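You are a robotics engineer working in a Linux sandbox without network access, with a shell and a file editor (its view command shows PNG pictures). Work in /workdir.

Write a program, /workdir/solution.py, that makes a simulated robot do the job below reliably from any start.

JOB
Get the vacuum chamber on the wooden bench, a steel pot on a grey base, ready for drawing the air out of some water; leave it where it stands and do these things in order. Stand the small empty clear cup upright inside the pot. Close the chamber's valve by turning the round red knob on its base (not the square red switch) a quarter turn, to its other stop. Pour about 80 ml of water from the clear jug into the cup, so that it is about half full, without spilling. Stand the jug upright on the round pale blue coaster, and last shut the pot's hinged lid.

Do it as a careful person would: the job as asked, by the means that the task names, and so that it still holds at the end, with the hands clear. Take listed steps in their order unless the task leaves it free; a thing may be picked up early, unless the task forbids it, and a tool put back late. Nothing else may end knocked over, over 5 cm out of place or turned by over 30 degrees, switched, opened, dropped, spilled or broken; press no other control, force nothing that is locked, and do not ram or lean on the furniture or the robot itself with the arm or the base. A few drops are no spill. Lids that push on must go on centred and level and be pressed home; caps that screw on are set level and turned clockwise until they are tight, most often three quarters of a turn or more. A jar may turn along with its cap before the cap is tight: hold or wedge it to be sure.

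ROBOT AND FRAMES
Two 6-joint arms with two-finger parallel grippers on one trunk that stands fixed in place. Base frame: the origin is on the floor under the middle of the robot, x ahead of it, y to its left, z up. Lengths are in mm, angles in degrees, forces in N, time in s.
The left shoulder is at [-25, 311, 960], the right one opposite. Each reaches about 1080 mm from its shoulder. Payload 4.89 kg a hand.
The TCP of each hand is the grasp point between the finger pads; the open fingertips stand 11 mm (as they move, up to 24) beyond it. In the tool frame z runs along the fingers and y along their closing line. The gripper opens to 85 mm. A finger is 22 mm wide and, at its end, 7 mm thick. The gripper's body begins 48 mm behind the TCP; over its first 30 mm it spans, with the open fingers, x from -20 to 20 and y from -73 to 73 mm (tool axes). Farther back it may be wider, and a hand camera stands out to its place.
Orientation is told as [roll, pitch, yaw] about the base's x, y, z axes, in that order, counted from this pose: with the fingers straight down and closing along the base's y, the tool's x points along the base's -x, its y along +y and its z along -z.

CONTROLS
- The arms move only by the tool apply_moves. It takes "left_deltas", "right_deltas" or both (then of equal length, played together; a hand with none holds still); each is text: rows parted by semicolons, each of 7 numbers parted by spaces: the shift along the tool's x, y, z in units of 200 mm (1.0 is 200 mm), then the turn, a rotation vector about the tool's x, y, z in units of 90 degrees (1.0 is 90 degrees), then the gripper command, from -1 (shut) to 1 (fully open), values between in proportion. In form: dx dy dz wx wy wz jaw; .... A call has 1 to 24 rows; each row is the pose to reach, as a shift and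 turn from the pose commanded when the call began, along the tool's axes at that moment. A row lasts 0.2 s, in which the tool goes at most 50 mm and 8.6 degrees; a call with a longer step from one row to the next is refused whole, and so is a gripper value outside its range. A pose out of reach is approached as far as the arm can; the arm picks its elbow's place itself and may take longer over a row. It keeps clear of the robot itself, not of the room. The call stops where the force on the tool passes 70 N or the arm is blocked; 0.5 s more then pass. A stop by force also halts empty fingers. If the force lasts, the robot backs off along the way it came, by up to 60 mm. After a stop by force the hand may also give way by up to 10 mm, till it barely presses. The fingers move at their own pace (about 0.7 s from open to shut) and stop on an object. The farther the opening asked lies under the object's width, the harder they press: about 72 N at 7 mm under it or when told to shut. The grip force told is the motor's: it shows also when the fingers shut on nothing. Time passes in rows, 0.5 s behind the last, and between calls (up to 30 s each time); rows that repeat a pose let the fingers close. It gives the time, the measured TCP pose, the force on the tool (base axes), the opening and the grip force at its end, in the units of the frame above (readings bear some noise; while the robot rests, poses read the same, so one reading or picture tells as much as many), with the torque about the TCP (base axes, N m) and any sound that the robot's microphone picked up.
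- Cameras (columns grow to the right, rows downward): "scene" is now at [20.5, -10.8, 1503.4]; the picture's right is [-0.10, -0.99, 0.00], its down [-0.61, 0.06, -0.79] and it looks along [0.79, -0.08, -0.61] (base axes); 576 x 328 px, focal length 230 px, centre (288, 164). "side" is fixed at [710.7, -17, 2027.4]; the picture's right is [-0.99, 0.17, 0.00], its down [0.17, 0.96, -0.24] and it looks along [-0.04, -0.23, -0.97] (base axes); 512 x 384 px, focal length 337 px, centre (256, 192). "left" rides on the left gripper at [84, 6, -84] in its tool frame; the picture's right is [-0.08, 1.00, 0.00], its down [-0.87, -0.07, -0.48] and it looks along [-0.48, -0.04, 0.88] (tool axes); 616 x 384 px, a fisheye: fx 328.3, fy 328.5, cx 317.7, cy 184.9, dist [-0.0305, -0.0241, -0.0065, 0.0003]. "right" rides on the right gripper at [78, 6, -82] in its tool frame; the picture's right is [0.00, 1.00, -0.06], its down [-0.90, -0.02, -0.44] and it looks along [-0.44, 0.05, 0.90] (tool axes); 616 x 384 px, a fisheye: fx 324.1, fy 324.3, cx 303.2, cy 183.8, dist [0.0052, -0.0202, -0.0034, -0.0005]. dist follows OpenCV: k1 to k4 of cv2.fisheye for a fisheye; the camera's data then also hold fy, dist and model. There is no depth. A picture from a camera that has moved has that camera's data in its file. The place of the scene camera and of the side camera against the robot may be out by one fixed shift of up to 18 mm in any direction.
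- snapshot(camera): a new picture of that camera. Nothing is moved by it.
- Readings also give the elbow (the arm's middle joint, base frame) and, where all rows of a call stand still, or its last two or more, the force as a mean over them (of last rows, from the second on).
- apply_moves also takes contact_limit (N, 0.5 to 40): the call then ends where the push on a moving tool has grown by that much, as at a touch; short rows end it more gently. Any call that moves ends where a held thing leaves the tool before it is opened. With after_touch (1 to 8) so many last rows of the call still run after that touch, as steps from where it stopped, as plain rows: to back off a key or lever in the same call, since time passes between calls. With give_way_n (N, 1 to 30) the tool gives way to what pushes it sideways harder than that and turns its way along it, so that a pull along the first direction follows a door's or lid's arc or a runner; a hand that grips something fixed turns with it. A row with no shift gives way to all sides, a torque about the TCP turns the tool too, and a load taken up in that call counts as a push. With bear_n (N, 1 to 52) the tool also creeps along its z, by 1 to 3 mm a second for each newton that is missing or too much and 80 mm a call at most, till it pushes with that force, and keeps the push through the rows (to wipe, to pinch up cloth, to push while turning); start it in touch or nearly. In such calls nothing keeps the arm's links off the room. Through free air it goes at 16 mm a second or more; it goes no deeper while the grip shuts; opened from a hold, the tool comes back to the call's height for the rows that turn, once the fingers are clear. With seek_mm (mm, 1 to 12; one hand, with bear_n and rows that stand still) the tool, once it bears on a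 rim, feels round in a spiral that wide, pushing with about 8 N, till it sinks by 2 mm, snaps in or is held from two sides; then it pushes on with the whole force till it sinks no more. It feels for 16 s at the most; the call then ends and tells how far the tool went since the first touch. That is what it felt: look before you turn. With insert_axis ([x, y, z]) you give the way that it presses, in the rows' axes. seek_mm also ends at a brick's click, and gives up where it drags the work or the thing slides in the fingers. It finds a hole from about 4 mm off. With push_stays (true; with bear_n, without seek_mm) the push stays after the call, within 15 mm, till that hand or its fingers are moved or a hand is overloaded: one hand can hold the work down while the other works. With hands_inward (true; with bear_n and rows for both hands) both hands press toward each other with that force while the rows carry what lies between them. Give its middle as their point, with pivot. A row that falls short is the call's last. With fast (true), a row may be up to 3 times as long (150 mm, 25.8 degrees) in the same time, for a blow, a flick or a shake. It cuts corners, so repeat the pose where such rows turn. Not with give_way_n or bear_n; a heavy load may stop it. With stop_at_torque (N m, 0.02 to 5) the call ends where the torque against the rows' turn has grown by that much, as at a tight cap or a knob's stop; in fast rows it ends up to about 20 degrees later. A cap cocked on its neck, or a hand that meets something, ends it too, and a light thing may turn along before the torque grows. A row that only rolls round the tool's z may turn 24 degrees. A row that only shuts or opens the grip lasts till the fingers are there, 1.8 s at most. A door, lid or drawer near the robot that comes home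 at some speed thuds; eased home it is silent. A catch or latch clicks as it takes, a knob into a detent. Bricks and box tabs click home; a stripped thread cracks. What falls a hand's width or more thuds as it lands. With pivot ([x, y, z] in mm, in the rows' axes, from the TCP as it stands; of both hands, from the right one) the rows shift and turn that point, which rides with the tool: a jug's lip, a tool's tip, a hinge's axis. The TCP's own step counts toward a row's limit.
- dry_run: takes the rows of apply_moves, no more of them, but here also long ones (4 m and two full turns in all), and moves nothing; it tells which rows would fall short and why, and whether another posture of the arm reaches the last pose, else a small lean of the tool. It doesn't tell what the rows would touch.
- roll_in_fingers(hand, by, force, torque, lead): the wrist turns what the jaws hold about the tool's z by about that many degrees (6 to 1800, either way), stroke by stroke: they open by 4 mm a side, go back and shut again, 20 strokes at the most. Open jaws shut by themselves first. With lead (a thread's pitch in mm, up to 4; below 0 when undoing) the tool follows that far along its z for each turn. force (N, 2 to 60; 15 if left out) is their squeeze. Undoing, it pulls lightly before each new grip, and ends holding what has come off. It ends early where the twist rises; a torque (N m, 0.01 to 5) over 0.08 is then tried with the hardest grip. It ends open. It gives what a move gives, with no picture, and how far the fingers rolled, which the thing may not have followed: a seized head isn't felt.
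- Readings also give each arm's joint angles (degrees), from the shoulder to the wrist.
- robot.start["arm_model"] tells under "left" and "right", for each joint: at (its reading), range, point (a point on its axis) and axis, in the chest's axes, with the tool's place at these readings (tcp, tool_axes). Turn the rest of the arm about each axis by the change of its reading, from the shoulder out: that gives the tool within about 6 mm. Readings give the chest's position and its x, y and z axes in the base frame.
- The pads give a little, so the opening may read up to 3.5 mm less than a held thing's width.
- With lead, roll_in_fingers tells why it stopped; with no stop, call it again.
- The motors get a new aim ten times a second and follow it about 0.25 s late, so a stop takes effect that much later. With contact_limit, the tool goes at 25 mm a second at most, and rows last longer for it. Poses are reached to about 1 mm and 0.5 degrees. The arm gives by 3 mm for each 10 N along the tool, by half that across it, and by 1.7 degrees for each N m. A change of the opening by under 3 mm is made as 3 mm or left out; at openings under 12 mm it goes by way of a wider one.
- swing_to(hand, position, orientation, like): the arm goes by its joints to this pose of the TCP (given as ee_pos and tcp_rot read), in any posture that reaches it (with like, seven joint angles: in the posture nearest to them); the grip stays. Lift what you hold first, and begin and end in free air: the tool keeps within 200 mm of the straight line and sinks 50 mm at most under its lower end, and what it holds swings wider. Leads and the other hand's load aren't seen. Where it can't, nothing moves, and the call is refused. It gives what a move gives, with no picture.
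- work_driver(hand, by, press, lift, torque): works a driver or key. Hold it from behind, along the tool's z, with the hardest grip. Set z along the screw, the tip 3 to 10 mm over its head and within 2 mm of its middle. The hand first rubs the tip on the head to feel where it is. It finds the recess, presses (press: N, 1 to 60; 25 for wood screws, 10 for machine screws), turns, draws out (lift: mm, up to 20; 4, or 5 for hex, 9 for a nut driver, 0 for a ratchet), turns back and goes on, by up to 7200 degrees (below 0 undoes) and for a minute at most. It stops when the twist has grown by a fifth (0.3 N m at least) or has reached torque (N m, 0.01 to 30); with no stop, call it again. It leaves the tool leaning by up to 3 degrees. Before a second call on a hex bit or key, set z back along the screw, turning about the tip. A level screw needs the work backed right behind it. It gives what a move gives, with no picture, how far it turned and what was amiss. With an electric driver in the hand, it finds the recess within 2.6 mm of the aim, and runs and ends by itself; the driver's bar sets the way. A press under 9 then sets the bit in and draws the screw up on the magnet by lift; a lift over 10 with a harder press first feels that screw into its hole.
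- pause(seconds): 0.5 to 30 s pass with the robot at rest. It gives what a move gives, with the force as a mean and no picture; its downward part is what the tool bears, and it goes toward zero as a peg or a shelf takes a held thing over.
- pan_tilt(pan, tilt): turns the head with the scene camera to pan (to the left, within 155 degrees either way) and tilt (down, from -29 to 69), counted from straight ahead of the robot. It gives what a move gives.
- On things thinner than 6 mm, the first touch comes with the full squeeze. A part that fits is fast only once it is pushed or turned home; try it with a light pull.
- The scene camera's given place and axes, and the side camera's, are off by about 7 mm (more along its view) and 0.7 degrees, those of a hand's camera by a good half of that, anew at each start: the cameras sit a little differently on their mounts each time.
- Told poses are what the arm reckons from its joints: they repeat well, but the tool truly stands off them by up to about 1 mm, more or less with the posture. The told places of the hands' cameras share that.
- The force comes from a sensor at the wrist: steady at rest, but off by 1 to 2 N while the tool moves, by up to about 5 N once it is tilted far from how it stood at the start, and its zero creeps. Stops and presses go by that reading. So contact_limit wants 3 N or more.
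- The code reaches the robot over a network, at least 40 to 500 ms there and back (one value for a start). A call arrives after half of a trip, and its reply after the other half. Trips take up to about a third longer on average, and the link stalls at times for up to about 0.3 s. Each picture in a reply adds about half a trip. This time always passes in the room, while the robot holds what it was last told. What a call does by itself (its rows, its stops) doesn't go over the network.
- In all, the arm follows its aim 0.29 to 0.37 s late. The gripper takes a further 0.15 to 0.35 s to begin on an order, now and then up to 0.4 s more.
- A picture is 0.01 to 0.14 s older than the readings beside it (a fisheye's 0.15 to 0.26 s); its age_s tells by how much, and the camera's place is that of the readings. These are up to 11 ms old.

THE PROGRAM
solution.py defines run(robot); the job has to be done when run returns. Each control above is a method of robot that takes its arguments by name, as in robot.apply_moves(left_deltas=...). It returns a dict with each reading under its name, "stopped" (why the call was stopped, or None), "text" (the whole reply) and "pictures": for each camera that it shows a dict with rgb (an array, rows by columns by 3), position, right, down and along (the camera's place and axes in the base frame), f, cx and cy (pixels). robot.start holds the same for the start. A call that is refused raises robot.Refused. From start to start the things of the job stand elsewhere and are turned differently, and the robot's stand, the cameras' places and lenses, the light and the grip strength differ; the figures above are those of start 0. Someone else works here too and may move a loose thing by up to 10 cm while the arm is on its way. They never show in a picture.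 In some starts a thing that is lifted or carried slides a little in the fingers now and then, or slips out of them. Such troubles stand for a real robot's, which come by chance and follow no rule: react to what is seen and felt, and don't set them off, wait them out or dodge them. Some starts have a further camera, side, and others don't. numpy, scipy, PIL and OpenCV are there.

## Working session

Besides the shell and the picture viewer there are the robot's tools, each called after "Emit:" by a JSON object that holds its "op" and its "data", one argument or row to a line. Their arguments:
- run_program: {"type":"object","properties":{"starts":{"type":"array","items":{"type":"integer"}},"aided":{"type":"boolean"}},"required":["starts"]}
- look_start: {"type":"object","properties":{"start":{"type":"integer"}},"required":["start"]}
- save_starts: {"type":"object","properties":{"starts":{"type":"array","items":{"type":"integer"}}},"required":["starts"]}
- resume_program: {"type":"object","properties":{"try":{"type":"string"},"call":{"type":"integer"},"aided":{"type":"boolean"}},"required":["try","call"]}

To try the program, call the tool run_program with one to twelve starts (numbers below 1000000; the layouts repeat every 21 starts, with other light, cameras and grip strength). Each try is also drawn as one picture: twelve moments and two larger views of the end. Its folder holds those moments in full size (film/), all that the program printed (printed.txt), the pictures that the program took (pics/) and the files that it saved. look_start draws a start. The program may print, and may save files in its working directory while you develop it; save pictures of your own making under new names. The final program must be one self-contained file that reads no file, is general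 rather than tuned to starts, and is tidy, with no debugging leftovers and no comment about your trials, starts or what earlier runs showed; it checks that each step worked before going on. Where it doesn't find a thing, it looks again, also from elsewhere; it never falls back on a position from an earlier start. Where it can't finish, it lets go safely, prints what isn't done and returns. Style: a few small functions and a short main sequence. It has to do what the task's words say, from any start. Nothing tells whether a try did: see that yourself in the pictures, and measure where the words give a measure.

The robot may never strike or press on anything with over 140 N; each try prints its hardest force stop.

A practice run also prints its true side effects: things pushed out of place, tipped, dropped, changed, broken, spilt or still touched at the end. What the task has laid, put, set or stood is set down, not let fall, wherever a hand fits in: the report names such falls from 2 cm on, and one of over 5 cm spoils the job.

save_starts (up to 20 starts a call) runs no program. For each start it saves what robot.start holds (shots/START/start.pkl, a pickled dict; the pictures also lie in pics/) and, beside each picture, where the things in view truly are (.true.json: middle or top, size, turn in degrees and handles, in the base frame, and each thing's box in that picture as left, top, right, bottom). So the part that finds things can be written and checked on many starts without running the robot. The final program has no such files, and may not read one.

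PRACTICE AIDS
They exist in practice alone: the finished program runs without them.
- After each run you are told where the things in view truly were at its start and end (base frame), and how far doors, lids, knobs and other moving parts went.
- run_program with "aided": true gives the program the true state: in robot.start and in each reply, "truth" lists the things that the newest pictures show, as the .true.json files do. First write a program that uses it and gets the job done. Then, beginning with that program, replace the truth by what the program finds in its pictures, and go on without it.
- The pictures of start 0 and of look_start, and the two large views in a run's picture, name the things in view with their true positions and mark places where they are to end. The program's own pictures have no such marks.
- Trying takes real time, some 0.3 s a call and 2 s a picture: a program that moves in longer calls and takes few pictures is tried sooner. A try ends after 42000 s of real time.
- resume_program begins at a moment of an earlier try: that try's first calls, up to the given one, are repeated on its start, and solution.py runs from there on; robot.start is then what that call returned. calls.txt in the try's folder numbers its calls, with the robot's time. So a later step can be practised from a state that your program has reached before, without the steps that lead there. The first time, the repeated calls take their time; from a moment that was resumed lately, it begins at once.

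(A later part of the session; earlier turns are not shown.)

```bash
cd /workdir; mkdir -p dev; cat > dev/truth.py <<'E'
import json,glob,pickle
def truth(s):
    T={}
    for f in glob.glob(f'/workdir/shots/{s}/pics/*.true.json'):
        for t in json.load(open(f))['things']: T[t['name']]=t
    return T
def start(s): return pickle.load(open(f'/workdir/shots/{s}/start.pkl','rb'))
if __name__=='__main__':
  for n in ['mixing cup','vacuum chamber pot','vacuum chamber vent valve dial','water jug','resin coaster','vacuum chamber lid']:
    print(n)
    for s in range(40):
        t=truth(s).get(n)
        print(s,{k:v for k,v in t.items() if k not in('name','box','moves')} if t else None)
E
python3 dev/truth.py | tr -d "'" | sed 's/\.0\b//g'
```

```text
mixing cup
0 {centre: [718, -675, 837], size: [66, 64, 70], yaw: -37, tilt: 0, foot_top_z: [802, 872]}
1 {centre: [682, -344, 844], size: [66, 64, 70], yaw: -102, tilt: 0, foot_top_z: [809, 879]}
2 {centre: [796, -436, 838], size: [66, 64, 70], yaw: -45, tilt: 0, foot_top_z: [803, 874]}
3 {centre: [419, -286, 827], size: [66, 64, 70], yaw: -165, tilt: 0, foot_top_z: [792, 862]}
4 {centre: [404, -437, 841], size: [66, 64, 70], yaw: 96, tilt: 0, foot_top_z: [806, 876]}
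5 {centre: [441, -304, 845], size: [66, 64, 70], yaw: -2, tilt: 0, foot_top_z: [809, 880]}
6 {centre: [908, 124, 834], size: [66, 64, 70], yaw: -21, tilt: 0, foot_top_z: [799, 869]}
7 {centre: [828, -407, 830], size: [66, 64, 70], yaw: 81, tilt: 0, foot_top_z: [795, 865]}
8 {centre: [455, -433, 830], size: [66, 64, 70], yaw: 46, tilt: 0, foot_top_z: [795, 865]}
9 {centre: [580, -291, 838], size: [66, 64, 70], yaw: -168, tilt: 0, foot_top_z: [803, 873]}
10 {centre: [559, -291, 826], size: [66, 64, 70], yaw: -114, tilt: 0, foot_top_z: [791, 861]}
11 {centre: [1010, -236, 840], size: [66, 64, 70], yaw: 128, tilt: 0, foot_top_z: [804, 875]}
12 {centre: [972, -44, 826], size: [66, 64, 70], yaw: -125, tilt: 0, foot_top_z: [791, 861]}
13 {centre: [446, -516, 828], size: [66, 64, 70], yaw: -138, tilt: 0, foot_top_z: [793, 863]}
14 {centre: [488, -430, 831], size: [66, 64, 70], yaw: 15, tilt: 0, foot_top_z: [795, 866]}
15 {centre: [694, 196, 843], size: [66, 64, 70], yaw: 115, tilt: 0, foot_top_z: [808, 878]}
16 {centre: [516, -378, 835], size: [66, 64, 70], yaw: -97, tilt: 0, foot_top_z: [800, 870]}
17 {centre: [296, -387, 826], size: [66, 64, 70], yaw: -27, tilt: 0, foot_top_z: [791, 861]}
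18 {centre: [639, -362, 842], size: [66, 64, 70], yaw: 1, tilt: 0, foot_top_z: [806, 877]}
19 {centre: [811, -302, 843], size: [66, 64, 70], yaw: -173, tilt: 0, foot_top_z: [808, 878]}
20 {centre: [526, -296, 841], size: [66, 64, 70], yaw: -43, tilt: 0, foot_top_z: [806, 877]}
21 {centre: [718, -675, 837], size: [66, 64, 70], yaw: -37, tilt: 0, foot_top_z: [802, 872]}
22 {centre: [682, -344, 844], size: [66, 64, 70], yaw: -102, tilt: 0, foot_top_z: [809, 879]}
23 {centre: [796, -436, 838], size: [66, 64, 70], yaw: -45, tilt: 0, foot_top_z: [803, 874]}
24 {centre: [419, -286, 827], size: [66, 64, 70], yaw: -165, tilt: 0, foot_top_z: [792, 862]}
25 {centre: [404, -437, 841], size: [66, 64, 70], yaw: 96, tilt: 0, foot_top_z: [806, 876]}
26 {centre: [440, -304, 845], size: [66, 64, 70], yaw: -2, tilt: 0, foot_top_z: [809, 880]}
27 {centre: [908, 124, 834], size: [66, 64, 70], yaw: -21, tilt: 0, foot_top_z: [799, 869]}
28 {centre: [828, -407, 830], size: [66, 64, 70], yaw: 81, tilt: 0, foot_top_z: [795, 865]}
29 {centre: [455, -433, 830], size: [66, 64, 70], yaw: 46, tilt: 0, foot_top_z: [795, 865]}
30 {centre: [580, -291, 838], size: [66, 64, 70], yaw: -168, tilt: 0, foot_top_z: [803, 873]}
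31 {centre: [559, -291, 826], size: [66, 64, 70], yaw: -114, tilt: 0, foot_top_z: [791, 861]}
32 {centre: [1010, -236, 840], size: [66, 64, 70], yaw: 128, tilt: 0, foot_top_z: [804, 875]}
33 {centre: [972, -44, 826], size: [66, 64, 70], yaw: -125, tilt: 0, foot_top_z: [791, 861]}
34 {centre: [446, -516, 828], size: [66, 64, 70], yaw: -138, tilt: 0, foot_top_z: [793, 863]}
35 {centre: [488, -430, 831], size: [66, 64, 70], yaw: 15, tilt: 0, foot_top_z: [795, 866]}
36 {centre: [694, 196, 843], size: [66, 64, 70], yaw: 115, tilt: 0, foot_top_z: [808, 878]}
37 {centre: [516, -378, 835], size: [66, 64, 70], yaw: -97, tilt: 0, foot_top_z: [800, 870]}
38 {centre: [296, -387, 826], size: [66, 64, 70], yaw: -27, tilt: 0, foot_top_z: [791, 861]}
39 {centre: [639, -362, 842], size: [66, 64, 70], yaw: 1, tilt: 0, foot_top_z: [806, 877]}
vacuum chamber pot
0 {top: [780, -223, 858], size: [120, 120], yaw: -91}
1 {top: [743, -194, 865], size: [120, 120], yaw: -88}
2 {top: [740, 16, 859], size: [120, 120], yaw: -88}
3 {top: [519, 53, 848], size: [120, 120], yaw: -88}
4 {top: [531, -77, 862], size: [120, 120], yaw: -93}
5 {top: [513, -72, 865], size: [120, 120], yaw: -95}
6 {top: [719, 419, 855], size: [120, 120], yaw: -38}
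7 {top: [757, -83, 851], size: [120, 120], yaw: -87}
8 {top: [427, 16, 851], size: [120, 120], yaw: -84}
9 {top: [695, 57, 859], size: [120, 120], yaw: -88}
10 {top: [526, 71, 847], size: [120, 120], yaw: -88}
11 {top: [830, 121, 860], size: [120, 120], yaw: -50}
12 {top: [808, 149, 847], size: [120, 120], yaw: -47}
13 {top: [584, -92, 849], size: [120, 120], yaw: -92}
14 {top: [373, 2, 851], size: [120, 120], yaw: -88}
15 {top: [503, 424, 864], size: [120, 120], yaw: -51}
16 {top: [597, 63, 856], size: [120, 120], yaw: -89}
17 {top: [384, 30, 847], size: [120, 120], yaw: -88}
18 {top: [762, 60, 862], size: [120, 120], yaw: -91}
19 {top: [792, -19, 864], size: [120, 120], yaw: -88}
20 {top: [541, 17, 862], size: [120, 120], yaw: -90}
21 {top: [780, -223, 858], size: [120, 120], yaw: -91}
22 {top: [743, -194, 865], size: [120, 120], yaw: -88}
23 {top: [740, 16, 859], size: [120, 120], yaw: -88}
24 {top: [519, 53, 848], size: [120, 120], yaw: -88}
25 {top: [531, -77, 862], size: [120, 120], yaw: -93}
26 {top: [513, -73, 865], size: [120, 120], yaw: -95}
27 {top: [719, 419, 855], size: [120, 120], yaw: -38}
28 {top: [757, -83, 851], size: [120, 120], yaw: -87}
29 {top: [427, 16, 851], size: [120, 120], yaw: -84}
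30 {top: [695, 57, 859], size: [120, 120], yaw: -88}
31 {top: [526, 71, 847], size: [120, 120], yaw: -88}
32 {top: [830, 121, 860], size: [120, 120], yaw: -50}
33 {top: [808, 148, 847], size: [120, 120], yaw: -47}
34 {top: [584, -92, 849], size: [120, 120], yaw: -92}
35 {top: [373, 2, 851], size: [120, 120], yaw: -88}
36 {top: [503, 424, 864], size: [120, 120], yaw: -51}
37 {top: [597, 63, 856], size: [120, 120], yaw: -89}
38 {top: [384, 30, 847], size: [120, 120], yaw: -88}
39 {top: [762, 59, 862], size: [120, 120], yaw: -91}
vacuum chamber vent valve dial
0 {centre: [659, -289, 827], handles: [[658, -289, 827]], axis: [1, -0.02, 0], pivot: [669, -289, 827], now: 90, shut_open: [0, 90]}
1 {centre: [625, -265, 834], handles: [[624, -265, 834]], axis: [1, 0.03, 0], pivot: [635, -265, 834], now: 90, shut_open: [0, 90]}
2 {centre: [622, -55, 828], handles: [[621, -56, 828]], axis: [1, 0.03, 0], pivot: [632, -55, 828], now: 90, shut_open: [0, 90]}
3 {centre: [401, -19, 817], handles: [[400, -19, 817]], axis: [1, 0.03, 0], pivot: [411, -18, 817], now: 90, shut_open: [0, 90]}
4 {centre: [407, -138, 831], handles: [[406, -138, 831]], axis: [1, -0.06, 0], pivot: [417, -139, 831], now: 90, shut_open: [0, 90]}
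5 {centre: [387, -129, 834], handles: [[386, -129, 834]], axis: [1, -0.09, 0], pivot: [397, -130, 834], now: 90, shut_open: [0, 90]}
6 {centre: [698, 283, 824], handles: [[697, 282, 824]], axis: [0.62, 0.78, 0], pivot: [704, 291, 824], now: 90, shut_open: [0, 90]}
7 {centre: [641, -156, 820], handles: [[640, -156, 820]], axis: [1, 0.05, 0], pivot: [651, -156, 820], now: 90, shut_open: [0, 90]}
8 {centre: [315, -64, 820], handles: [[314, -64, 820]], axis: [0.99, 0.1, 0], pivot: [325, -63, 820], now: 90, shut_open: [0, 90]}
9 {centre: [577, -16, 828], handles: [[576, -16, 828]], axis: [1, 0.04, 0], pivot: [587, -15, 828], now: 90, shut_open: [0, 90]}
10 {centre: [409, -1, 816], handles: [[408, -1, 816]], axis: [1, 0.03, 0], pivot: [419, 0, 816], now: 90, shut_open: [0, 90]}
11 {centre: [782, -8, 829], handles: [[781, -9, 829]], axis: [0.77, 0.64, 0], pivot: [790, -2, 829], now: 90, shut_open: [0, 90]}
12 {centre: [767, 17, 816], handles: [[766, 16, 816]], axis: [0.73, 0.68, 0], pivot: [774, 24, 816], now: 90, shut_open: [0, 90]}
13 {centre: [461, -155, 818], handles: [[460, -155, 818]], axis: [1, -0.04, 0], pivot: [471, -156, 818], now: 90, shut_open: [0, 90]}
14 {centre: [255, -70, 820], handles: [[254, -70, 820]], axis: [1, 0.03, 0], pivot: [265, -70, 820], now: 90, shut_open: [0, 90]}
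15 {centre: [453, 296, 833], handles: [[452, 295, 833]], axis: [0.77, 0.64, 0], pivot: [461, 302, 833], now: 90, shut_open: [0, 90]}
16 {centre: [478, -8, 825], handles: [[477, -9, 825]], axis: [1, 0.03, 0], pivot: [488, -8, 825], now: 90, shut_open: [0, 90]}
17 {centre: [266, -43, 816], handles: [[265, -43, 816]], axis: [1, 0.04, 0], pivot: [276, -43, 816], now: 90, shut_open: [0, 90]}
18 {centre: [641, -6, 831], handles: [[640, -5, 831]], axis: [1, -0.02, 0], pivot: [651, -6, 831], now: 90, shut_open: [0, 90]}
19 {centre: [674, -91, 833], handles: [[673, -91, 833]], axis: [1, 0.04, 0], pivot: [684, -91, 833], now: 90, shut_open: [0, 90]}
20 {centre: [421, -51, 831], handles: [[420, -51, 831]], axis: [1, 0, 0], pivot: [431, -51, 831], now: 90, shut_open: [0, 90]}
21 {centre: [659, -288, 827], handles: [[658, -288, 827]], axis: [1, -0.02, 0], pivot: [669, -289, 827], now: 90, shut_open: [0, 90]}
22 {centre: [625, -265, 834], handles: [[624, -265, 834]], axis: [1, 0.03, 0], pivot: [635, -265, 834], now: 90, shut_open: [0, 90]}
23 {centre: [622, -55, 828], handles: [[621, -56, 828]], axis: [1, 0.03, 0], pivot: [632, -55, 828], now: 90, shut_open: [0, 90]}
24 {centre: [401, -19, 817], handles: [[400, -19, 817]], axis: [1, 0.03, 0], pivot: [411, -18, 817], now: 90, shut_open: [0, 90]}
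25 {centre: [407, -138, 831], handles: [[406, -138, 831]], axis: [1, -0.06, 0], pivot: [417, -139, 831], now: 90, shut_open: [0, 90]}
26 {centre: [387, -130, 834], handles: [[386, -129, 834]], axis: [1, -0.09, 0], pivot: [397, -130, 834], now: 90, shut_open: [0, 90]}
27 {centre: [698, 283, 824], handles: [[697, 282, 824]], axis: [0.62, 0.78, 0], pivot: [704, 291, 824], now: 90, shut_open: [0, 90]}
28 {centre: [641, -156, 820], handles: [[640, -156, 820]], axis: [1, 0.05, 0], pivot: [651, -156, 820], now: 90, shut_open: [0, 90]}
29 {centre: [315, -64, 820], handles: [[314, -64, 820]], axis: [0.99, 0.1, 0], pivot: [325, -63, 820], now: 90, shut_open: [0, 90]}
30 {centre: [577, -16, 828], handles: [[576, -16, 828]], axis: [1, 0.04, 0], pivot: [587, -16, 828], now: 90, shut_open: [0, 90]}
31 {centre: [409, -1, 816], handles: [[408, -1, 816]], axis: [1, 0.03, 0], pivot: [419, 0, 816], now: 90, shut_open: [0, 90]}
32 {centre: [782, -8, 829], handles: [[781, -9, 829]], axis: [0.77, 0.64, 0], pivot: [790, -2, 829], now: 90, shut_open: [0, 90]}
33 {centre: [766, 17, 816], handles: [[766, 16, 816]], axis: [0.73, 0.68, 0], pivot: [774, 23, 816], now: 90, shut_open: [0, 90]}
34 {centre: [461, -155, 818], handles: [[460, -155, 818]], axis: [1, -0.04, 0], pivot: [471, -156, 818], now: 90, shut_open: [0, 90]}
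35 {centre: [255, -70, 820], handles: [[254, -70, 820]], axis: [1, 0.03, 0], pivot: [265, -70, 820], now: 90, shut_open: [0, 90]}
36 {centre: [453, 296, 833], handles: [[452, 295, 833]], axis: [0.77, 0.64, 0], pivot: [461, 302, 833], now: 90, shut_open: [0, 90]}
37 {centre: [478, -8, 825], handles: [[477, -9, 825]], axis: [1, 0.03, 0], pivot: [488, -8, 825], now: 90, shut_open: [0, 90]}
38 {centre: [266, -43, 816], handles: [[265, -43, 816]], axis: [1, 0.04, 0], pivot: [276, -43, 816], now: 90, shut_open: [0, 90]}
39 {centre: [641, -6, 831], handles: [[640, -6, 831]], axis: [1, -0.02, 0], pivot: [651, -6, 831], now: 90, shut_open: [0, 90]}
water jug
0 {centre: [756, 139, 886], size: [140, 95, 168], yaw: 168, tilt: 0, foot_top_z: [802, 970], handles: [[693, 152, 908]]}
1 {centre: [648, 294, 893], size: [140, 95, 168], yaw: -178, tilt: 0, foot_top_z: [809, 977], handles: [[584, 292, 916]]}
2 {centre: [638, 353, 887], size: [140, 95, 168], yaw: 144, tilt: 0, foot_top_z: [803, 971], handles: [[585, 390, 910]]}
3 {centre: [452, 459, 876], size: [140, 95, 168], yaw: -20, tilt: 0, foot_top_z: [792, 960], handles: [[512, 438, 899]]}
4 {centre: [555, 371, 890], size: [140, 95, 168], yaw: -143, tilt: 0, foot_top_z: [806, 974], handles: [[504, 332, 913]]}
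5 {centre: [502, 135, 893], size: [140, 95, 168], yaw: 123, tilt: 0, foot_top_z: [809, 977], handles: [[467, 188, 916]]}
6 {centre: [442, 591, 883], size: [140, 95, 168], yaw: 128, tilt: 0, foot_top_z: [799, 967], handles: [[402, 642, 906]]}
7 {centre: [754, 362, 879], size: [140, 95, 168], yaw: 95, tilt: 0, foot_top_z: [795, 963], handles: [[748, 426, 901]]}
8 {centre: [414, 371, 879], size: [140, 95, 168], yaw: 83, tilt: 0, foot_top_z: [795, 963], handles: [[421, 435, 902]]}
9 {centre: [668, 394, 887], size: [140, 95, 168], yaw: 95, tilt: 0, foot_top_z: [803, 971], handles: [[662, 458, 910]]}
10 {centre: [462, 406, 875], size: [140, 95, 168], yaw: -79, tilt: 0, foot_top_z: [791, 959], handles: [[474, 343, 898]]}
11 {centre: [491, 416, 888], size: [140, 95, 168], yaw: 44, tilt: 0, foot_top_z: [804, 972], handles: [[537, 461, 911]]}
12 {centre: [447, 443, 875], size: [140, 95, 168], yaw: 135, tilt: 0, foot_top_z: [791, 959], handles: [[402, 489, 898]]}
13 {centre: [615, 408, 877], size: [140, 95, 168], yaw: 62, tilt: 0, foot_top_z: [793, 961], handles: [[645, 465, 900]]}
14 {centre: [385, 422, 879], size: [140, 95, 168], yaw: 93, tilt: 0, foot_top_z: [795, 963], handles: [[381, 487, 902]]}
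15 {centre: [149, 742, 892], size: [140, 95, 168], yaw: 8, tilt: 0, foot_top_z: [808, 976], handles: [[213, 751, 915]]}
16 {centre: [496, 424, 884], size: [140, 95, 168], yaw: 13, tilt: 0, foot_top_z: [800, 968], handles: [[559, 438, 907]]}
17 {centre: [306, 488, 875], size: [140, 95, 168], yaw: 88, tilt: 0, foot_top_z: [791, 959], handles: [[308, 552, 898]]}
18 {centre: [687, 431, 890], size: [140, 95, 168], yaw: -125, tilt: 0, foot_top_z: [806, 974], handles: [[651, 378, 913]]}
19 {centre: [799, 395, 892], size: [140, 95, 168], yaw: 97, tilt: 0, foot_top_z: [808, 976], handles: [[791, 459, 914]]}
20 {centre: [486, 478, 890], size: [140, 95, 168], yaw: 135, tilt: 0, foot_top_z: [806, 974], handles: [[440, 523, 913]]}
21 {centre: [756, 139, 886], size: [140, 95, 168], yaw: 168, tilt: 0, foot_top_z: [802, 970], handles: [[693, 153, 908]]}
22 {centre: [648, 294, 893], size: [140, 95, 168], yaw: -178, tilt: 0, foot_top_z: [809, 977], handles: [[584, 292, 916]]}
23 {centre: [638, 353, 887], size: [140, 95, 168], yaw: 144, tilt: 0, foot_top_z: [803, 971], handles: [[585, 390, 910]]}
24 {centre: [452, 459, 876], size: [140, 95, 168], yaw: -20, tilt: 0, foot_top_z: [792, 960], handles: [[512, 437, 899]]}
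25 {centre: [555, 370, 890], size: [140, 95, 168], yaw: -143, tilt: 0, foot_top_z: [806, 974], handles: [[504, 331, 913]]}
26 {centre: [502, 134, 893], size: [140, 95, 168], yaw: 123, tilt: 0, foot_top_z: [809, 977], handles: [[467, 188, 916]]}
27 {centre: [442, 591, 883], size: [140, 95, 168], yaw: 128, tilt: 0, foot_top_z: [799, 967], handles: [[402, 642, 906]]}
28 {centre: [754, 362, 879], size: [140, 95, 168], yaw: 95, tilt: 0, foot_top_z: [795, 963], handles: [[748, 426, 901]]}
29 {centre: [414, 371, 879], size: [140, 95, 168], yaw: 83, tilt: 0, foot_top_z: [795, 963], handles: [[421, 435, 902]]}
30 {centre: [668, 394, 887], size: [140, 95, 168], yaw: 95, tilt: 0, foot_top_z: [803, 971], handles: [[662, 458, 910]]}
31 {centre: [462, 406, 875], size: [140, 95, 168], yaw: -79, tilt: 0, foot_top_z: [791, 959], handles: [[474, 343, 898]]}
32 {centre: [491, 416, 888], size: [140, 95, 168], yaw: 44, tilt: 0, foot_top_z: [804, 972], handles: [[537, 461, 911]]}
33 {centre: [447, 443, 875], size: [140, 95, 168], yaw: 135, tilt: 0, foot_top_z: [791, 959], handles: [[402, 489, 898]]}
34 {centre: [615, 408, 877], size: [140, 95, 168], yaw: 62, tilt: 0, foot_top_z: [793, 961], handles: [[645, 465, 900]]}
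35 {centre: [385, 422, 879], size: [140, 95, 168], yaw: 93, tilt: 0, foot_top_z: [795, 963], handles: [[381, 487, 902]]}
36 {centre: [149, 742, 892], size: [140, 95, 168], yaw: 8, tilt: 0, foot_top_z: [808, 976], handles: [[213, 751, 915]]}
37 {centre: [496, 424, 884], size: [140, 95, 168], yaw: 13, tilt: 0, foot_top_z: [800, 968], handles: [[559, 438, 907]]}
38 {centre: [306, 488, 875], size: [140, 95, 168], yaw: 88, tilt: 0, foot_top_z: [791, 959], handles: [[308, 552, 898]]}
39 {centre: [687, 431, 890], size: [140, 95, 168], yaw: -125, tilt: 0, foot_top_z: [806, 974], handles: [[651, 378, 913]]}
resin coaster
0 {centre: [682, -49, 806], size: [90, 90, 8], yaw: -96, tilt: 0, foot_top_z: [802, 810]}
1 {centre: [633, 25, 813], size: [90, 90, 8], yaw: 106, tilt: 0, foot_top_z: [809, 817]}
2 {centre: [711, 188, 807], size: [90, 90, 8], yaw: 171, tilt: 0, foot_top_z: [803, 811]}
3 {centre: [437, 316, 796], size: [90, 90, 8], yaw: 151, tilt: 0, foot_top_z: [792, 800]}
4 {centre: [522, 159, 810], size: [90, 90, 8], yaw: -99, tilt: 0, foot_top_z: [806, 814]}
5 {centre: [440, 316, 813], size: [90, 90, 8], yaw: 99, tilt: 0, foot_top_z: [809, 817]}
6 {centre: [524, 449, 803], size: [90, 90, 8], yaw: -53, tilt: 0, foot_top_z: [799, 807]}
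7 {centre: [635, 146, 799], size: [90, 90, 8], yaw: -174, tilt: 0, foot_top_z: [795, 803]}
8 {centre: [325, 206, 799], size: [90, 90, 8], yaw: -116, tilt: 0, foot_top_z: [795, 803]}
9 {centre: [587, 247, 807], size: [90, 90, 8], yaw: -13, tilt: 0, foot_top_z: [803, 811]}
10 {centre: [476, 250, 795], size: [90, 90, 8], yaw: -86, tilt: 0, foot_top_z: [791, 799]}
11 {centre: [644, 205, 808], size: [90, 90, 8], yaw: -45, tilt: 0, foot_top_z: [804, 812]}
12 {centre: [635, 273, 795], size: [90, 90, 8], yaw: -159, tilt: 0, foot_top_z: [791, 799]}
13 {centre: [492, 136, 797], size: [90, 90, 8], yaw: 169, tilt: 0, foot_top_z: [793, 801]}
14 {centre: [256, 233, 799], size: [90, 90, 8], yaw: -178, tilt: 0, foot_top_z: [795, 803]}
15 {centre: [333, 551, 812], size: [90, 90, 8], yaw: -107, tilt: 0, foot_top_z: [808, 816]}
16 {centre: [487, 242, 804], size: [90, 90, 8], yaw: -106, tilt: 0, foot_top_z: [800, 808]}
17 {centre: [277, 240, 795], size: [90, 90, 8], yaw: -153, tilt: 0, foot_top_z: [791, 799]}
18 {centre: [657, 225, 810], size: [90, 90, 8], yaw: 101, tilt: 0, foot_top_z: [806, 814]}
19 {centre: [678, 213, 812], size: [90, 90, 8], yaw: -148, tilt: 0, foot_top_z: [808, 816]}
20 {centre: [434, 196, 810], size: [90, 90, 8], yaw: -109, tilt: 0, foot_top_z: [806, 814]}
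21 {centre: [682, -49, 806], size: [90, 90, 8], yaw: -96, tilt: 0, foot_top_z: [802, 810]}
22 {centre: [633, 25, 813], size: [90, 90, 8], yaw: 106, tilt: 0, foot_top_z: [809, 817]}
23 {centre: [711, 188, 807], size: [90, 90, 8], yaw: 171, tilt: 0, foot_top_z: [803, 811]}
24 {centre: [437, 316, 796], size: [90, 90, 8], yaw: 151, tilt: 0, foot_top_z: [792, 800]}
25 {centre: [522, 159, 810], size: [90, 90, 8], yaw: -99, tilt: 0, foot_top_z: [806, 814]}
26 {centre: [440, 316, 813], size: [90, 90, 8], yaw: 99, tilt: 0, foot_top_z: [809, 817]}
27 {centre: [524, 449, 803], size: [90, 90, 8], yaw: -53, tilt: 0, foot_top_z: [799, 807]}
28 {centre: [635, 146, 799], size: [90, 90, 8], yaw: -174, tilt: 0, foot_top_z: [795, 803]}
29 {centre: [325, 206, 799], size: [90, 90, 8], yaw: -116, tilt: 0, foot_top_z: [795, 803]}
30 {centre: [587, 247, 807], size: [90, 90, 8], yaw: -13, tilt: 0, foot_top_z: [803, 811]}
31 {centre: [476, 250, 795], size: [90, 90, 8], yaw: -86, tilt: 0, foot_top_z: [791, 799]}
32 {centre: [644, 205, 808], size: [90, 90, 8], yaw: -45, tilt: 0, foot_top_z: [804, 812]}
33 {centre: [635, 273, 795], size: [90, 90, 8], yaw: -159, tilt: 0, foot_top_z: [791, 799]}
34 {centre: [492, 136, 797], size: [90, 90, 8], yaw: 169, tilt: 0, foot_top_z: [793, 801]}
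35 {centre: [256, 233, 799], size: [90, 90, 8], yaw: -178, tilt: 0, foot_top_z: [795, 803]}
36 {centre: [333, 551, 812], size: [90, 90, 8], yaw: -107, tilt: 0, foot_top_z: [808, 816]}
37 {centre: [487, 242, 804], size: [90, 90, 8], yaw: -106, tilt: 0, foot_top_z: [800, 808]}
38 {centre: [277, 240, 795], size: [90, 90, 8], yaw: -153, tilt: 0, foot_top_z: [791, 799]}
39 {centre: [658, 225, 810], size: [90, 90, 8], yaw: 101, tilt: 0, foot_top_z: [806, 814]}
vacuum chamber lid
0 {centre: [879, -225, 1050], handles: [[917, -225, 1100]], axis: [0.02, 1, 0], pivot: [870, -225, 959], now: 95, shut_open: [0, 95]}
1 {centre: [842, -191, 1058], handles: [[880, -190, 1107]], axis: [-0.03, 1, 0], pivot: [833, -191, 966], now: 95, shut_open: [0, 95]}
2 {centre: [839, 19, 1052], handles: [[877, 20, 1102]], axis: [-0.03, 1, 0], pivot: [830, 19, 960], now: 95, shut_open: [0, 95]}
3 {centre: [618, 56, 1041], handles: [[655, 57, 1090]], axis: [-0.03, 1, 0], pivot: [609, 56, 949], now: 95, shut_open: [0, 95]}
4 {centre: [630, -83, 1055], handles: [[667, -85, 1105]], axis: [0.06, 1, 0], pivot: [621, -83, 963], now: 95, shut_open: [0, 95]}
5 {centre: [611, -81, 1058], handles: [[649, -84, 1108]], axis: [0.09, 1, 0], pivot: [602, -80, 966], now: 95, shut_open: [0, 95]}
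6 {centre: [781, 497, 1048], handles: [[804, 526, 1097]], axis: [-0.78, 0.62, 0], pivot: [775, 489, 956], now: 95, shut_open: [0, 95]}
7 {centre: [850, -79, 1044], handles: [[885, -77, 1096]], axis: [-0.05, 1, 0], pivot: [847, -79, 952], now: 91.3, shut_open: [0, 95]}
8 {centre: [526, 26, 1044], handles: [[563, 30, 1094]], axis: [-0.1, 0.99, 0], pivot: [517, 25, 952], now: 95, shut_open: [0, 95]}
9 {centre: [794, 61, 1052], handles: [[831, 62, 1101]], axis: [-0.04, 1, 0], pivot: [785, 60, 960], now: 95, shut_open: [0, 95]}
10 {centre: [625, 75, 1040], handles: [[663, 76, 1090]], axis: [-0.03, 1, 0], pivot: [616, 74, 948], now: 95, shut_open: [0, 95]}
11 {centre: [906, 185, 1053], handles: [[934, 208, 1103]], axis: [-0.64, 0.77, 0], pivot: [899, 179, 961], now: 94.8, shut_open: [0, 95]}
12 {centre: [880, 216, 1040], handles: [[907, 242, 1090]], axis: [-0.68, 0.73, 0], pivot: [873, 210, 948], now: 95, shut_open: [0, 95]}
13 {centre: [683, -96, 1042], handles: [[720, -98, 1091]], axis: [0.04, 1, 0], pivot: [674, -96, 950], now: 95, shut_open: [0, 95]}
14 {centre: [472, 5, 1044], handles: [[509, 6, 1094]], axis: [-0.03, 1, 0], pivot: [463, 5, 952], now: 95, shut_open: [0, 95]}
15 {centre: [579, 487, 1057], handles: [[608, 511, 1107]], axis: [-0.64, 0.77, 0], pivot: [572, 482, 965], now: 95, shut_open: [0, 95]}
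16 {centre: [691, 65, 1049], handles: [[726, 66, 1101]], axis: [-0.03, 1, 0], pivot: [687, 65, 957], now: 92.3, shut_open: [0, 95]}
17 {centre: [483, 34, 1040], handles: [[520, 35, 1089]], axis: [-0.04, 1, 0], pivot: [474, 33, 948], now: 95, shut_open: [0, 95]}
18 {centre: [852, 58, 1056], handles: [[884, 57, 1109]], axis: [0.02, 1, 0], pivot: [852, 58, 963], now: 89, shut_open: [0, 95]}
19 {centre: [884, -15, 1057], handles: [[917, -14, 1109]], axis: [-0.04, 1, 0], pivot: [881, -15, 965], now: 90.7, shut_open: [0, 95]}
20 {centre: [640, 17, 1055], handles: [[678, 17, 1105]], axis: [0, 1, 0], pivot: [631, 17, 963], now: 95, shut_open: [0, 95]}
21 {centre: [879, -225, 1050], handles: [[917, -225, 1100]], axis: [0.02, 1, 0], pivot: [870, -224, 959], now: 95, shut_open: [0, 95]}
22 {centre: [842, -191, 1058], handles: [[880, -190, 1107]], axis: [-0.03, 1, 0], pivot: [833, -191, 966], now: 95, shut_open: [0, 95]}
23 {centre: [839, 19, 1052], handles: [[877, 20, 1102]], axis: [-0.03, 1, 0], pivot: [830, 19, 960], now: 95, shut_open: [0, 95]}
24 {centre: [618, 56, 1041], handles: [[655, 57, 1090]], axis: [-0.03, 1, 0], pivot: [609, 55, 949], now: 95, shut_open: [0, 95]}
25 {centre: [630, -83, 1055], handles: [[667, -86, 1105]], axis: [0.06, 1, 0], pivot: [621, -83, 963], now: 95, shut_open: [0, 95]}
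26 {centre: [611, -81, 1058], handles: [[649, -85, 1108]], axis: [0.09, 1, 0], pivot: [602, -81, 966], now: 95, shut_open: [0, 95]}
27 {centre: [781, 497, 1048], handles: [[804, 526, 1097]], axis: [-0.78, 0.62, 0], pivot: [775, 489, 956], now: 95, shut_open: [0, 95]}
28 {centre: [851, -79, 1044], handles: [[885, -77, 1096]], axis: [-0.05, 1, 0], pivot: [847, -79, 952], now: 91.3, shut_open: [0, 95]}
29 {centre: [526, 26, 1044], handles: [[563, 30, 1094]], axis: [-0.1, 0.99, 0], pivot: [517, 25, 952], now: 95, shut_open: [0, 95]}
30 {centre: [794, 60, 1052], handles: [[831, 62, 1101]], axis: [-0.04, 1, 0], pivot: [785, 60, 960], now: 95, shut_open: [0, 95]}
31 {centre: [625, 75, 1040], handles: [[663, 76, 1090]], axis: [-0.03, 1, 0], pivot: [616, 74, 948], now: 95, shut_open: [0, 95]}
32 {centre: [906, 185, 1053], handles: [[934, 208, 1103]], axis: [-0.64, 0.77, 0], pivot: [899, 179, 961], now: 94.8, shut_open: [0, 95]}
33 {centre: [880, 216, 1040], handles: [[907, 242, 1090]], axis: [-0.68, 0.73, 0], pivot: [873, 210, 948], now: 95, shut_open: [0, 95]}
34 {centre: [683, -96, 1042], handles: [[720, -98, 1091]], axis: [0.04, 1, 0], pivot: [674, -96, 950], now: 95, shut_open: [0, 95]}
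35 {centre: [472, 5, 1044], handles: [[509, 6, 1094]], axis: [-0.03, 1, 0], pivot: [463, 5, 952], now: 95, shut_open: [0, 95]}
36 {centre: [579, 487, 1057], handles: [[608, 511, 1107]], axis: [-0.64, 0.77, 0], pivot: [572, 482, 965], now: 95, shut_open: [0, 95]}
37 {centre: [691, 65, 1049], handles: [[726, 66, 1101]], axis: [-0.03, 1, 0], pivot: [687, 65, 957], now: 92.3, shut_open: [0, 95]}
38 {centre: [483, 34, 1040], handles: [[520, 35, 1089]], axis: [-0.04, 1, 0], pivot: [474, 33, 948], now: 95, shut_open: [0, 95]}
39 {centre: [852, 57, 1056], handles: [[884, 57, 1109]], axis: [0.02, 1, 0], pivot: [852, 57, 963], now: 89, shut_open: [0, 95]}
```

```bash
cd /workdir; python3 -c "
import sys;sys.path.insert(0,'dev')
from truth import *
import numpy as np,cv2
ims=[]
for s in range(40):
    d=start(s); print(s,list(d['pictures']),d['left_ee_pos'],d['right_ee_pos'],d['left_tcp_rot'],d['head pan, tilt'],d['pictures']['scene']['position'],d['pictures']['scene']['f'],d['chest position'],set(truth(s))-set(truth(0)))
    ims.append(d['pictures']['scene']['rgb'])
for k in range(2):
  m=np.vstack([np.hstack(ims[k*12+i*3:k*12+i*3+3]) for i in range(4)])
  cv2.imwrite(f'dev/m{k}.png',m[...,::-1])
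"
```

```text
0 ['scene', 'right', 'left', 'side'] [387.8, -5.4, 1323.3] [373.7, -291.6, 1340.3] [0.0, 0.0, 0.0] [-5.8, 37.9] [  20.5  -10.8 1503.4] 230.1 [-0.1, -0.1, 959.9] set()
1 ['scene', 'right', 'left', 'side'] [376.6, 92.6, 1332.9] [360.6, -308.1, 1355.4] [0.1, 0.1, 0.0] [-5.3, 34.4] [  23.5  -10.1 1510.1] 244.9 [0.0, -0.0, 959.9] set()
2 ['scene', 'right', 'left', 'side'] [359.8, 145.6, 1267.3] [330.6, -202.3, 1352.6] [0.0, 0.0, 0.0] [8.9, 45.4] [  12.1   15.3 1489.8] 198.2 [0.1, 0.1, 960.0] set()
3 ['scene', 'right', 'left', 'side'] [420.9, 218.2, 1256.0] [376.3, -94.9, 1257.3] [0.0, 0.0, 0.0] [5.4, 43.5] [  15.     9.4 1493.2] 230.7 [0.1, 0.1, 960.0] {'switch opener lever'}
4 ['scene', 'right', 'left', 'side'] [378.8, 86.4, 1332.2] [336.8, -192.8, 1331.2] [0.0, 0.0, 0.1] [-0.9, 37.6] [  21.3   -1.7 1503.9] 205.6 [-0.1, 0.0, 959.9] set()
5 ['scene', 'right', 'left', 'side'] [382.6, 65.5, 1273.6] [332.5, -200.1, 1337.9] [0.0, 0.0, 0.1] [-12.9, 51.4] [   3.7  -20.6 1479.8] 218.7 [0.1, -0.1, 960.0] {'vacuum chamber pump switch'}
6 ['scene', 'right', 'left', 'side'] [276.2, 385.3, 1350.6] [387.4, 26.7, 1263.5] [0.1, -0.2, 0.0] [19.6, 43.3] [   9.8   34.  1493.4] 211.9 [0.0, 0.0, 960.1] set()
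7 ['scene', 'right', 'left', 'side'] [367.2, 125.2, 1292.3] [323.5, -213.5, 1327.7] [-0.1, -0.1, 0.1] [-4.9, 37.1] [  21.4   -9.2 1504.9] 245.3 [0.0, -0.0, 960.1] set()
8 ['scene', 'right', 'left', 'side'] [373.9, 105.8, 1292.6] [353.6, -159.9, 1331.2] [-0.1, 0.0, 0.0] [12.4, 50.0] [   5.6   20.2 1482. ] 201.7 [-0.0, -0.0, 960.1] set()
9 ['scene', 'right', 'left', 'side'] [424.0, 212.7, 1267.2] [364.4, -133.5, 1267.2] [0.0, 0.0, 0.0] [-1.6, 34.5] [  23.8   -3.1 1509.7] 246.5 [-0.2, 0.0, 960.0] set()
10 ['scene', 'right', 'left', 'side'] [354.4, 157.8, 1336.8] [368.7, -120.4, 1255.8] [0.0, 0.0, 0.0] [17.6, 41.1] [  13.1   31.5 1497.5] 229.8 [-0.0, -0.1, 960.1] set()
11 ['scene', 'right', 'left', 'side'] [357.1, 151.8, 1344.8] [379.3, -81.9, 1311.1] [-0.1, 0.0, 0.0] [22.8, 41.3] [   9.6   40.3 1497.2] 202.6 [0.0, -0.2, 960.0] set()
12 ['scene', 'right', 'left', 'side'] [484.2, 281.9, 1255.3] [374.2, -101.9, 1255.7] [0.1, 0.0, -0.1] [30.0, 34.1] [   9.4   55.1 1510.5] 255.2 [0.0, -0.1, 960.0] {'switch opener lever'}
13 ['scene', 'right', 'left', 'side'] [382.8, 63.8, 1257.2] [323.6, -214.1, 1343.2] [0.0, 0.0, 0.0] [-2.7, 43.6] [  15.3   -4.8 1493.1] 241.0 [0.1, 0.1, 959.9] set()
14 ['scene', 'right', 'left', 'side'] [362.6, 138.5, 1286.8] [416.4, -227.4, 1289.8] [-0.1, -0.1, 0.0] [8.8, 47.3] [  10.    14.9 1486.6] 226.3 [-0.2, 0.1, 960.0] {'switch opener lever'}
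15 ['scene', 'right', 'left', 'side'] [375.5, 416.4, 1297.5] [387.4, 8.7, 1272.6] [0.0, 0.0, -0.1] [39.2, 33.0] [1.0000e-01 7.0200e+01 1.5127e+03] 231.1 [0.1, -0.1, 960.0] set()
16 ['scene', 'right', 'left', 'side'] [353.3, 160.6, 1286.0] [365.6, -129.3, 1284.9] [0.0, 0.0, 0.0] [9.1, 39.0] [  18.7   16.9 1501.4] 246.5 [0.1, 0.1, 960.1] set()
17 ['scene', 'right', 'left', 'side'] [429.3, 201.8, 1255.1] [430.4, -199.4, 1255.6] [0.1, 0.1, 0.0] [9.5, 54.4] [7.0000e-01 1.4500e+01 1.4751e+03] 270.3 [-0.1, 0.0, 959.9] {'switch opener lever', 'keyboard'}
18 ['scene', 'right', 'left', 'side'] [357.8, 150.3, 1336.6] [363.1, -137.7, 1302.7] [0.0, -0.1, 0.0] [-3.8, 29.4] [  27.2   -7.5 1519.7] 235.9 [0.0, -0.1, 959.9] set()
19 ['scene', 'right', 'left', 'side'] [357.0, 152.2, 1301.1] [367.2, -127.4, 1337.7] [0.0, 0.0, 0.1] [13.2, 30.9] [  23.6   25.7 1516.8] 242.5 [0.1, 0.2, 960.1] set()
20 ['scene', 'right', 'left', 'side'] [418.9, 221.6, 1270.6] [360.5, -142.4, 1270.3] [-0.1, 0.1, 0.0] [18.4, 39.3] [  14.3   33.4 1500.7] 216.4 [-0.2, -0.0, 960.1] {'switch opener lever'}
21 ['scene', 'right', 'left', 'side'] [386.2, 33.8, 1292.1] [445.6, -339.5, 1266.5] [0.0, 0.0, 0.0] [-19.2, 33.3] [  18.7  -36.5 1512.2] 238.8 [0.1, 0.1, 960.1] set()
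22 ['scene', 'right', 'left', 'side'] [379.5, 80.1, 1325.4] [435.0, -353.4, 1273.1] [0.0, 0.0, 0.0] [8.0, 32.7] [  24.2   15.5 1513.2] 238.5 [-0.0, -0.1, 960.0] set()
23 ['scene', 'right', 'left', 'side'] [370.0, 117.1, 1267.6] [361.4, -141.4, 1267.8] [0.0, 0.0, 0.0] [13.0, 37.6] [  18.5   24.1 1503.9] 199.0 [0.1, 0.1, 960.1] set()
24 ['scene', 'right', 'left', 'side'] [434.2, 191.2, 1257.3] [362.2, -139.0, 1320.0] [0.0, -0.1, 0.0] [13.6, 42.2] [  14.    24.1 1495.5] 215.7 [0.2, -0.0, 959.9] {'switch opener lever'}
25 ['scene', 'right', 'left', 'side'] [381.7, 66.8, 1318.9] [419.3, -222.2, 1270.7] [0.0, 0.0, 0.0] [3.1, 38.6] [  20.3    5.8 1502. ] 235.2 [-0.0, -0.1, 960.1] set()
26 ['scene', 'right', 'left', 'side'] [377.3, 92.0, 1326.8] [330.9, -202.9, 1304.2] [0.0, 0.0, 0.0] [10.4, 41.1] [  16.2   18.8 1497.4] 231.2 [0.0, -0.1, 960.1] set()
27 ['scene', 'right', 'left', 'side'] [342.2, 443.7, 1303.3] [387.9, -8.2, 1263.1] [0.1, 0.0, -0.1] [19.0, 38.8] [  14.4   34.5 1501.6] 196.0 [0.1, -0.0, 960.1] set()
28 ['scene', 'right', 'left', 'side'] [379.2, 82.9, 1259.4] [344.4, -178.5, 1312.9] [-0.1, 0.0, 0.0] [7.2, 30.9] [  25.7   14.1 1516.9] 218.2 [-0.0, 0.0, 960.1] set()
29 ['scene', 'right', 'left', 'side'] [363.2, 137.1, 1260.4] [338.3, -190.2, 1309.3] [0.0, -0.1, 0.1] [5.9, 54.7] [1.0000e+00 9.0000e+00 1.4745e+03] 220.9 [-0.1, -0.1, 960.2] {'switch opener lever'}
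30 ['scene', 'right', 'left', 'side'] [360.7, 144.0, 1304.7] [370.4, -116.3, 1267.3] [-0.1, 0.0, 0.0] [10.6, 43.2] [  14.    18.8 1493.6] 205.6 [0.0, -0.2, 960.0] set()
31 ['scene', 'right', 'left', 'side'] [417.0, 226.7, 1255.9] [364.9, -132.7, 1299.9] [0.0, 0.0, 0.0] [8.8, 50.4] [   6.3   14.2 1481.5] 223.2 [0.1, -0.1, 959.9] set()
32 ['scene', 'right', 'left', 'side'] [355.3, 155.7, 1316.8] [362.3, -139.3, 1335.7] [0.0, 0.0, 0.0] [4.1, 34.7] [  23.4    7.7 1509.4] 220.0 [-0.1, -0.1, 959.8] set()
33 ['scene', 'right', 'left', 'side'] [416.4, 226.7, 1285.1] [376.5, -92.9, 1255.4] [0.0, 0.0, 0.0] [15.8, 36.1] [  18.5   29.5 1506.8] 251.7 [-0.1, 0.1, 960.1] set()
34 ['scene', 'right', 'left', 'side'] [384.4, 50.5, 1322.5] [331.4, -201.4, 1347.6] [-0.1, 0.0, 0.0] [-6.9, 48.8] [   8.6  -11.4 1484. ] 214.4 [0.0, -0.0, 959.9] set()
35 ['scene', 'right', 'left', 'side'] [364.9, 132.4, 1259.9] [333.2, -199.0, 1344.7] [0.0, 0.0, 0.0] [8.9, 50.5] [   6.    14.4 1481.3] 224.1 [-0.0, -0.2, 960.1] {'switch opener lever', 'vacuum chamber'}
36 ['scene', 'right', 'left', 'side'] [275.7, 385.8, 1366.6] [385.9, 41.0, 1272.5] [0.0, 0.0, 0.0] [47.4, 39.0] [ -14.3   78.  1501.3] 245.0 [-0.1, -0.1, 960.0] set()
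37 ['scene', 'right', 'left', 'side'] [364.6, 135.2, 1286.9] [353.6, -159.4, 1284.9] [-0.2, 0.1, 0.1] [-2.5, 40.2] [  18.7   -4.5 1499.2] 215.8 [0.1, 0.1, 959.8] set()
38 ['scene', 'right', 'left', 'side'] [354.0, 157.7, 1336.5] [344.2, -179.6, 1293.6] [0.0, 0.1, -0.1] [7.8, 54.5] [1.000e+00 1.180e+01 1.475e+03] 267.6 [-0.2, 0.2, 960.2] set()
39 ['scene', 'right', 'left', 'side'] [367.3, 123.9, 1270.9] [433.2, -193.9, 1271.1] [-0.1, 0.0, -0.1] [6.2, 32.5] [  24.7   12.  1513.6] 267.9 [0.1, 0.1, 960.1] set()
```

View /workdir/dev/m0.png

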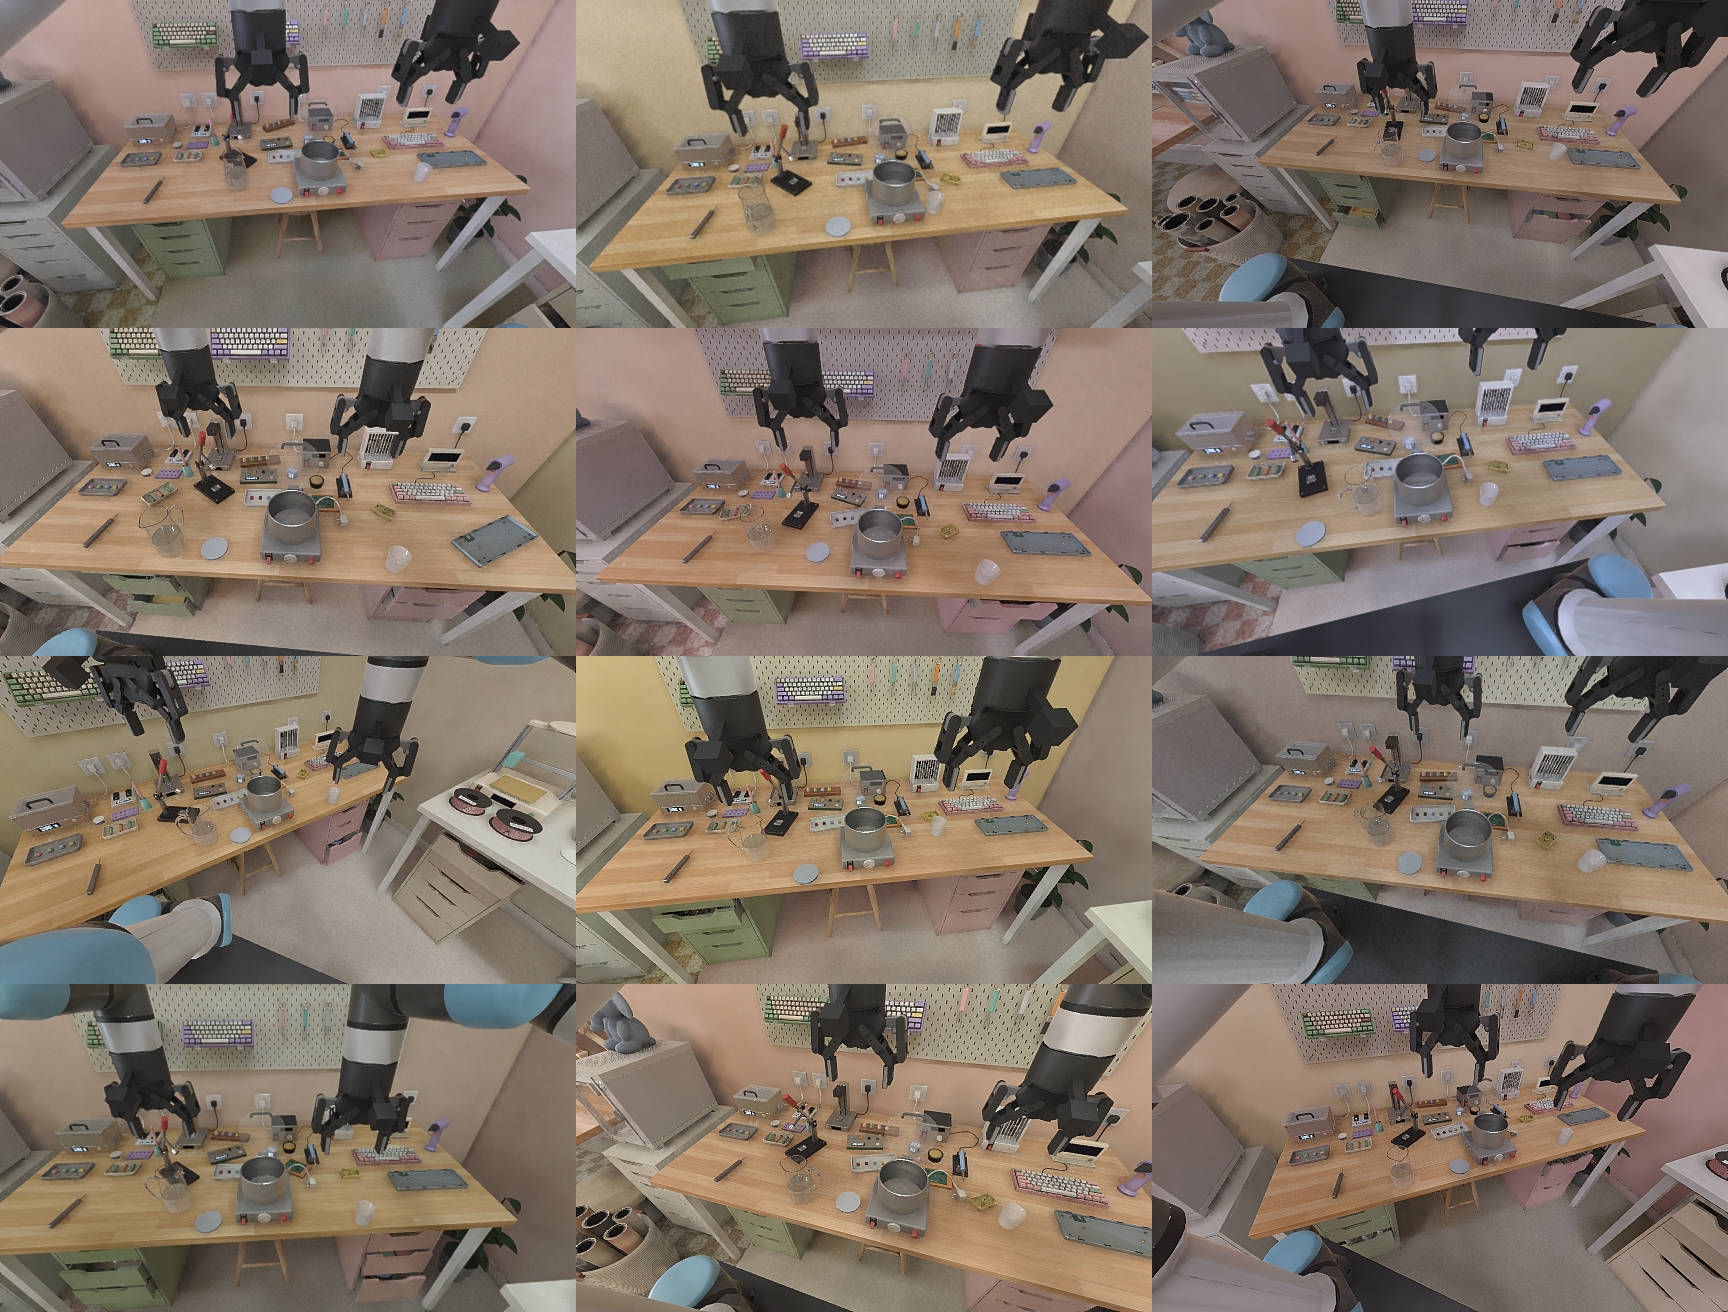

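```bash
cd /workdir; python3 -c "
import sys;sys.path.insert(0,'dev')
from truth import *
print(truth(35)['vacuum chamber'],truth(35)['vacuum chamber pot'],truth(5)['vacuum chamber pump switch'],truth(3)['switch opener lever'])
import cv2,numpy as np
d=start(35)
ims=[cv2.resize(d['pictures'][c]['rgb'],(924,576),interpolation=cv2.INTER_CUBIC) for c in ['scene','left','right','side']]
cv2.imwrite('dev/a.png',np.vstack([np.hstack(ims[:2]),np.hstack(ims[2:])])[...,::-1])
"
```

```text
{'name': 'vacuum chamber', 'centre': [365.0, 1.0, 873.0], 'size': [200.0, 216.0, 155.0], 'yaw': -88.0, 'tilt': 0, 'foot_top_z': [795.0, 950.0], 'box': [155, 35, 304, 205]} {'name': 'vacuum chamber pot', 'top': [373.0, 2.0, 851.0], 'size': [120.0, 120.0], 'yaw': -88.0} {'name': 'vacuum chamber pump switch', 'centre': [398.0, 8.0, 830.0], 'handles': [[391.0, 9.0, 827.0]], 'moves': 'turns', 'axis': [0.09, 1.0, 0.0], 'pivot': [409.0, 7.0, 834.0], 'now': -0.0, 'shut_open': [0.0, 44.0], 'box': [270, 93, 280, 107]} {'name': 'switch opener lever', 'centre': [728.0, 405.0, 1008.0], 'handles': [[718.0, 392.0, 1059.0]], 'moves': 'turns', 'axis': [-0.81, 0.58, 0.0], 'pivot': [768.0, 461.0, 912.0], 'now': 60.0, 'shut_open': [60.0, 0.0], 'box': [363, 297, 418, 384]}
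```

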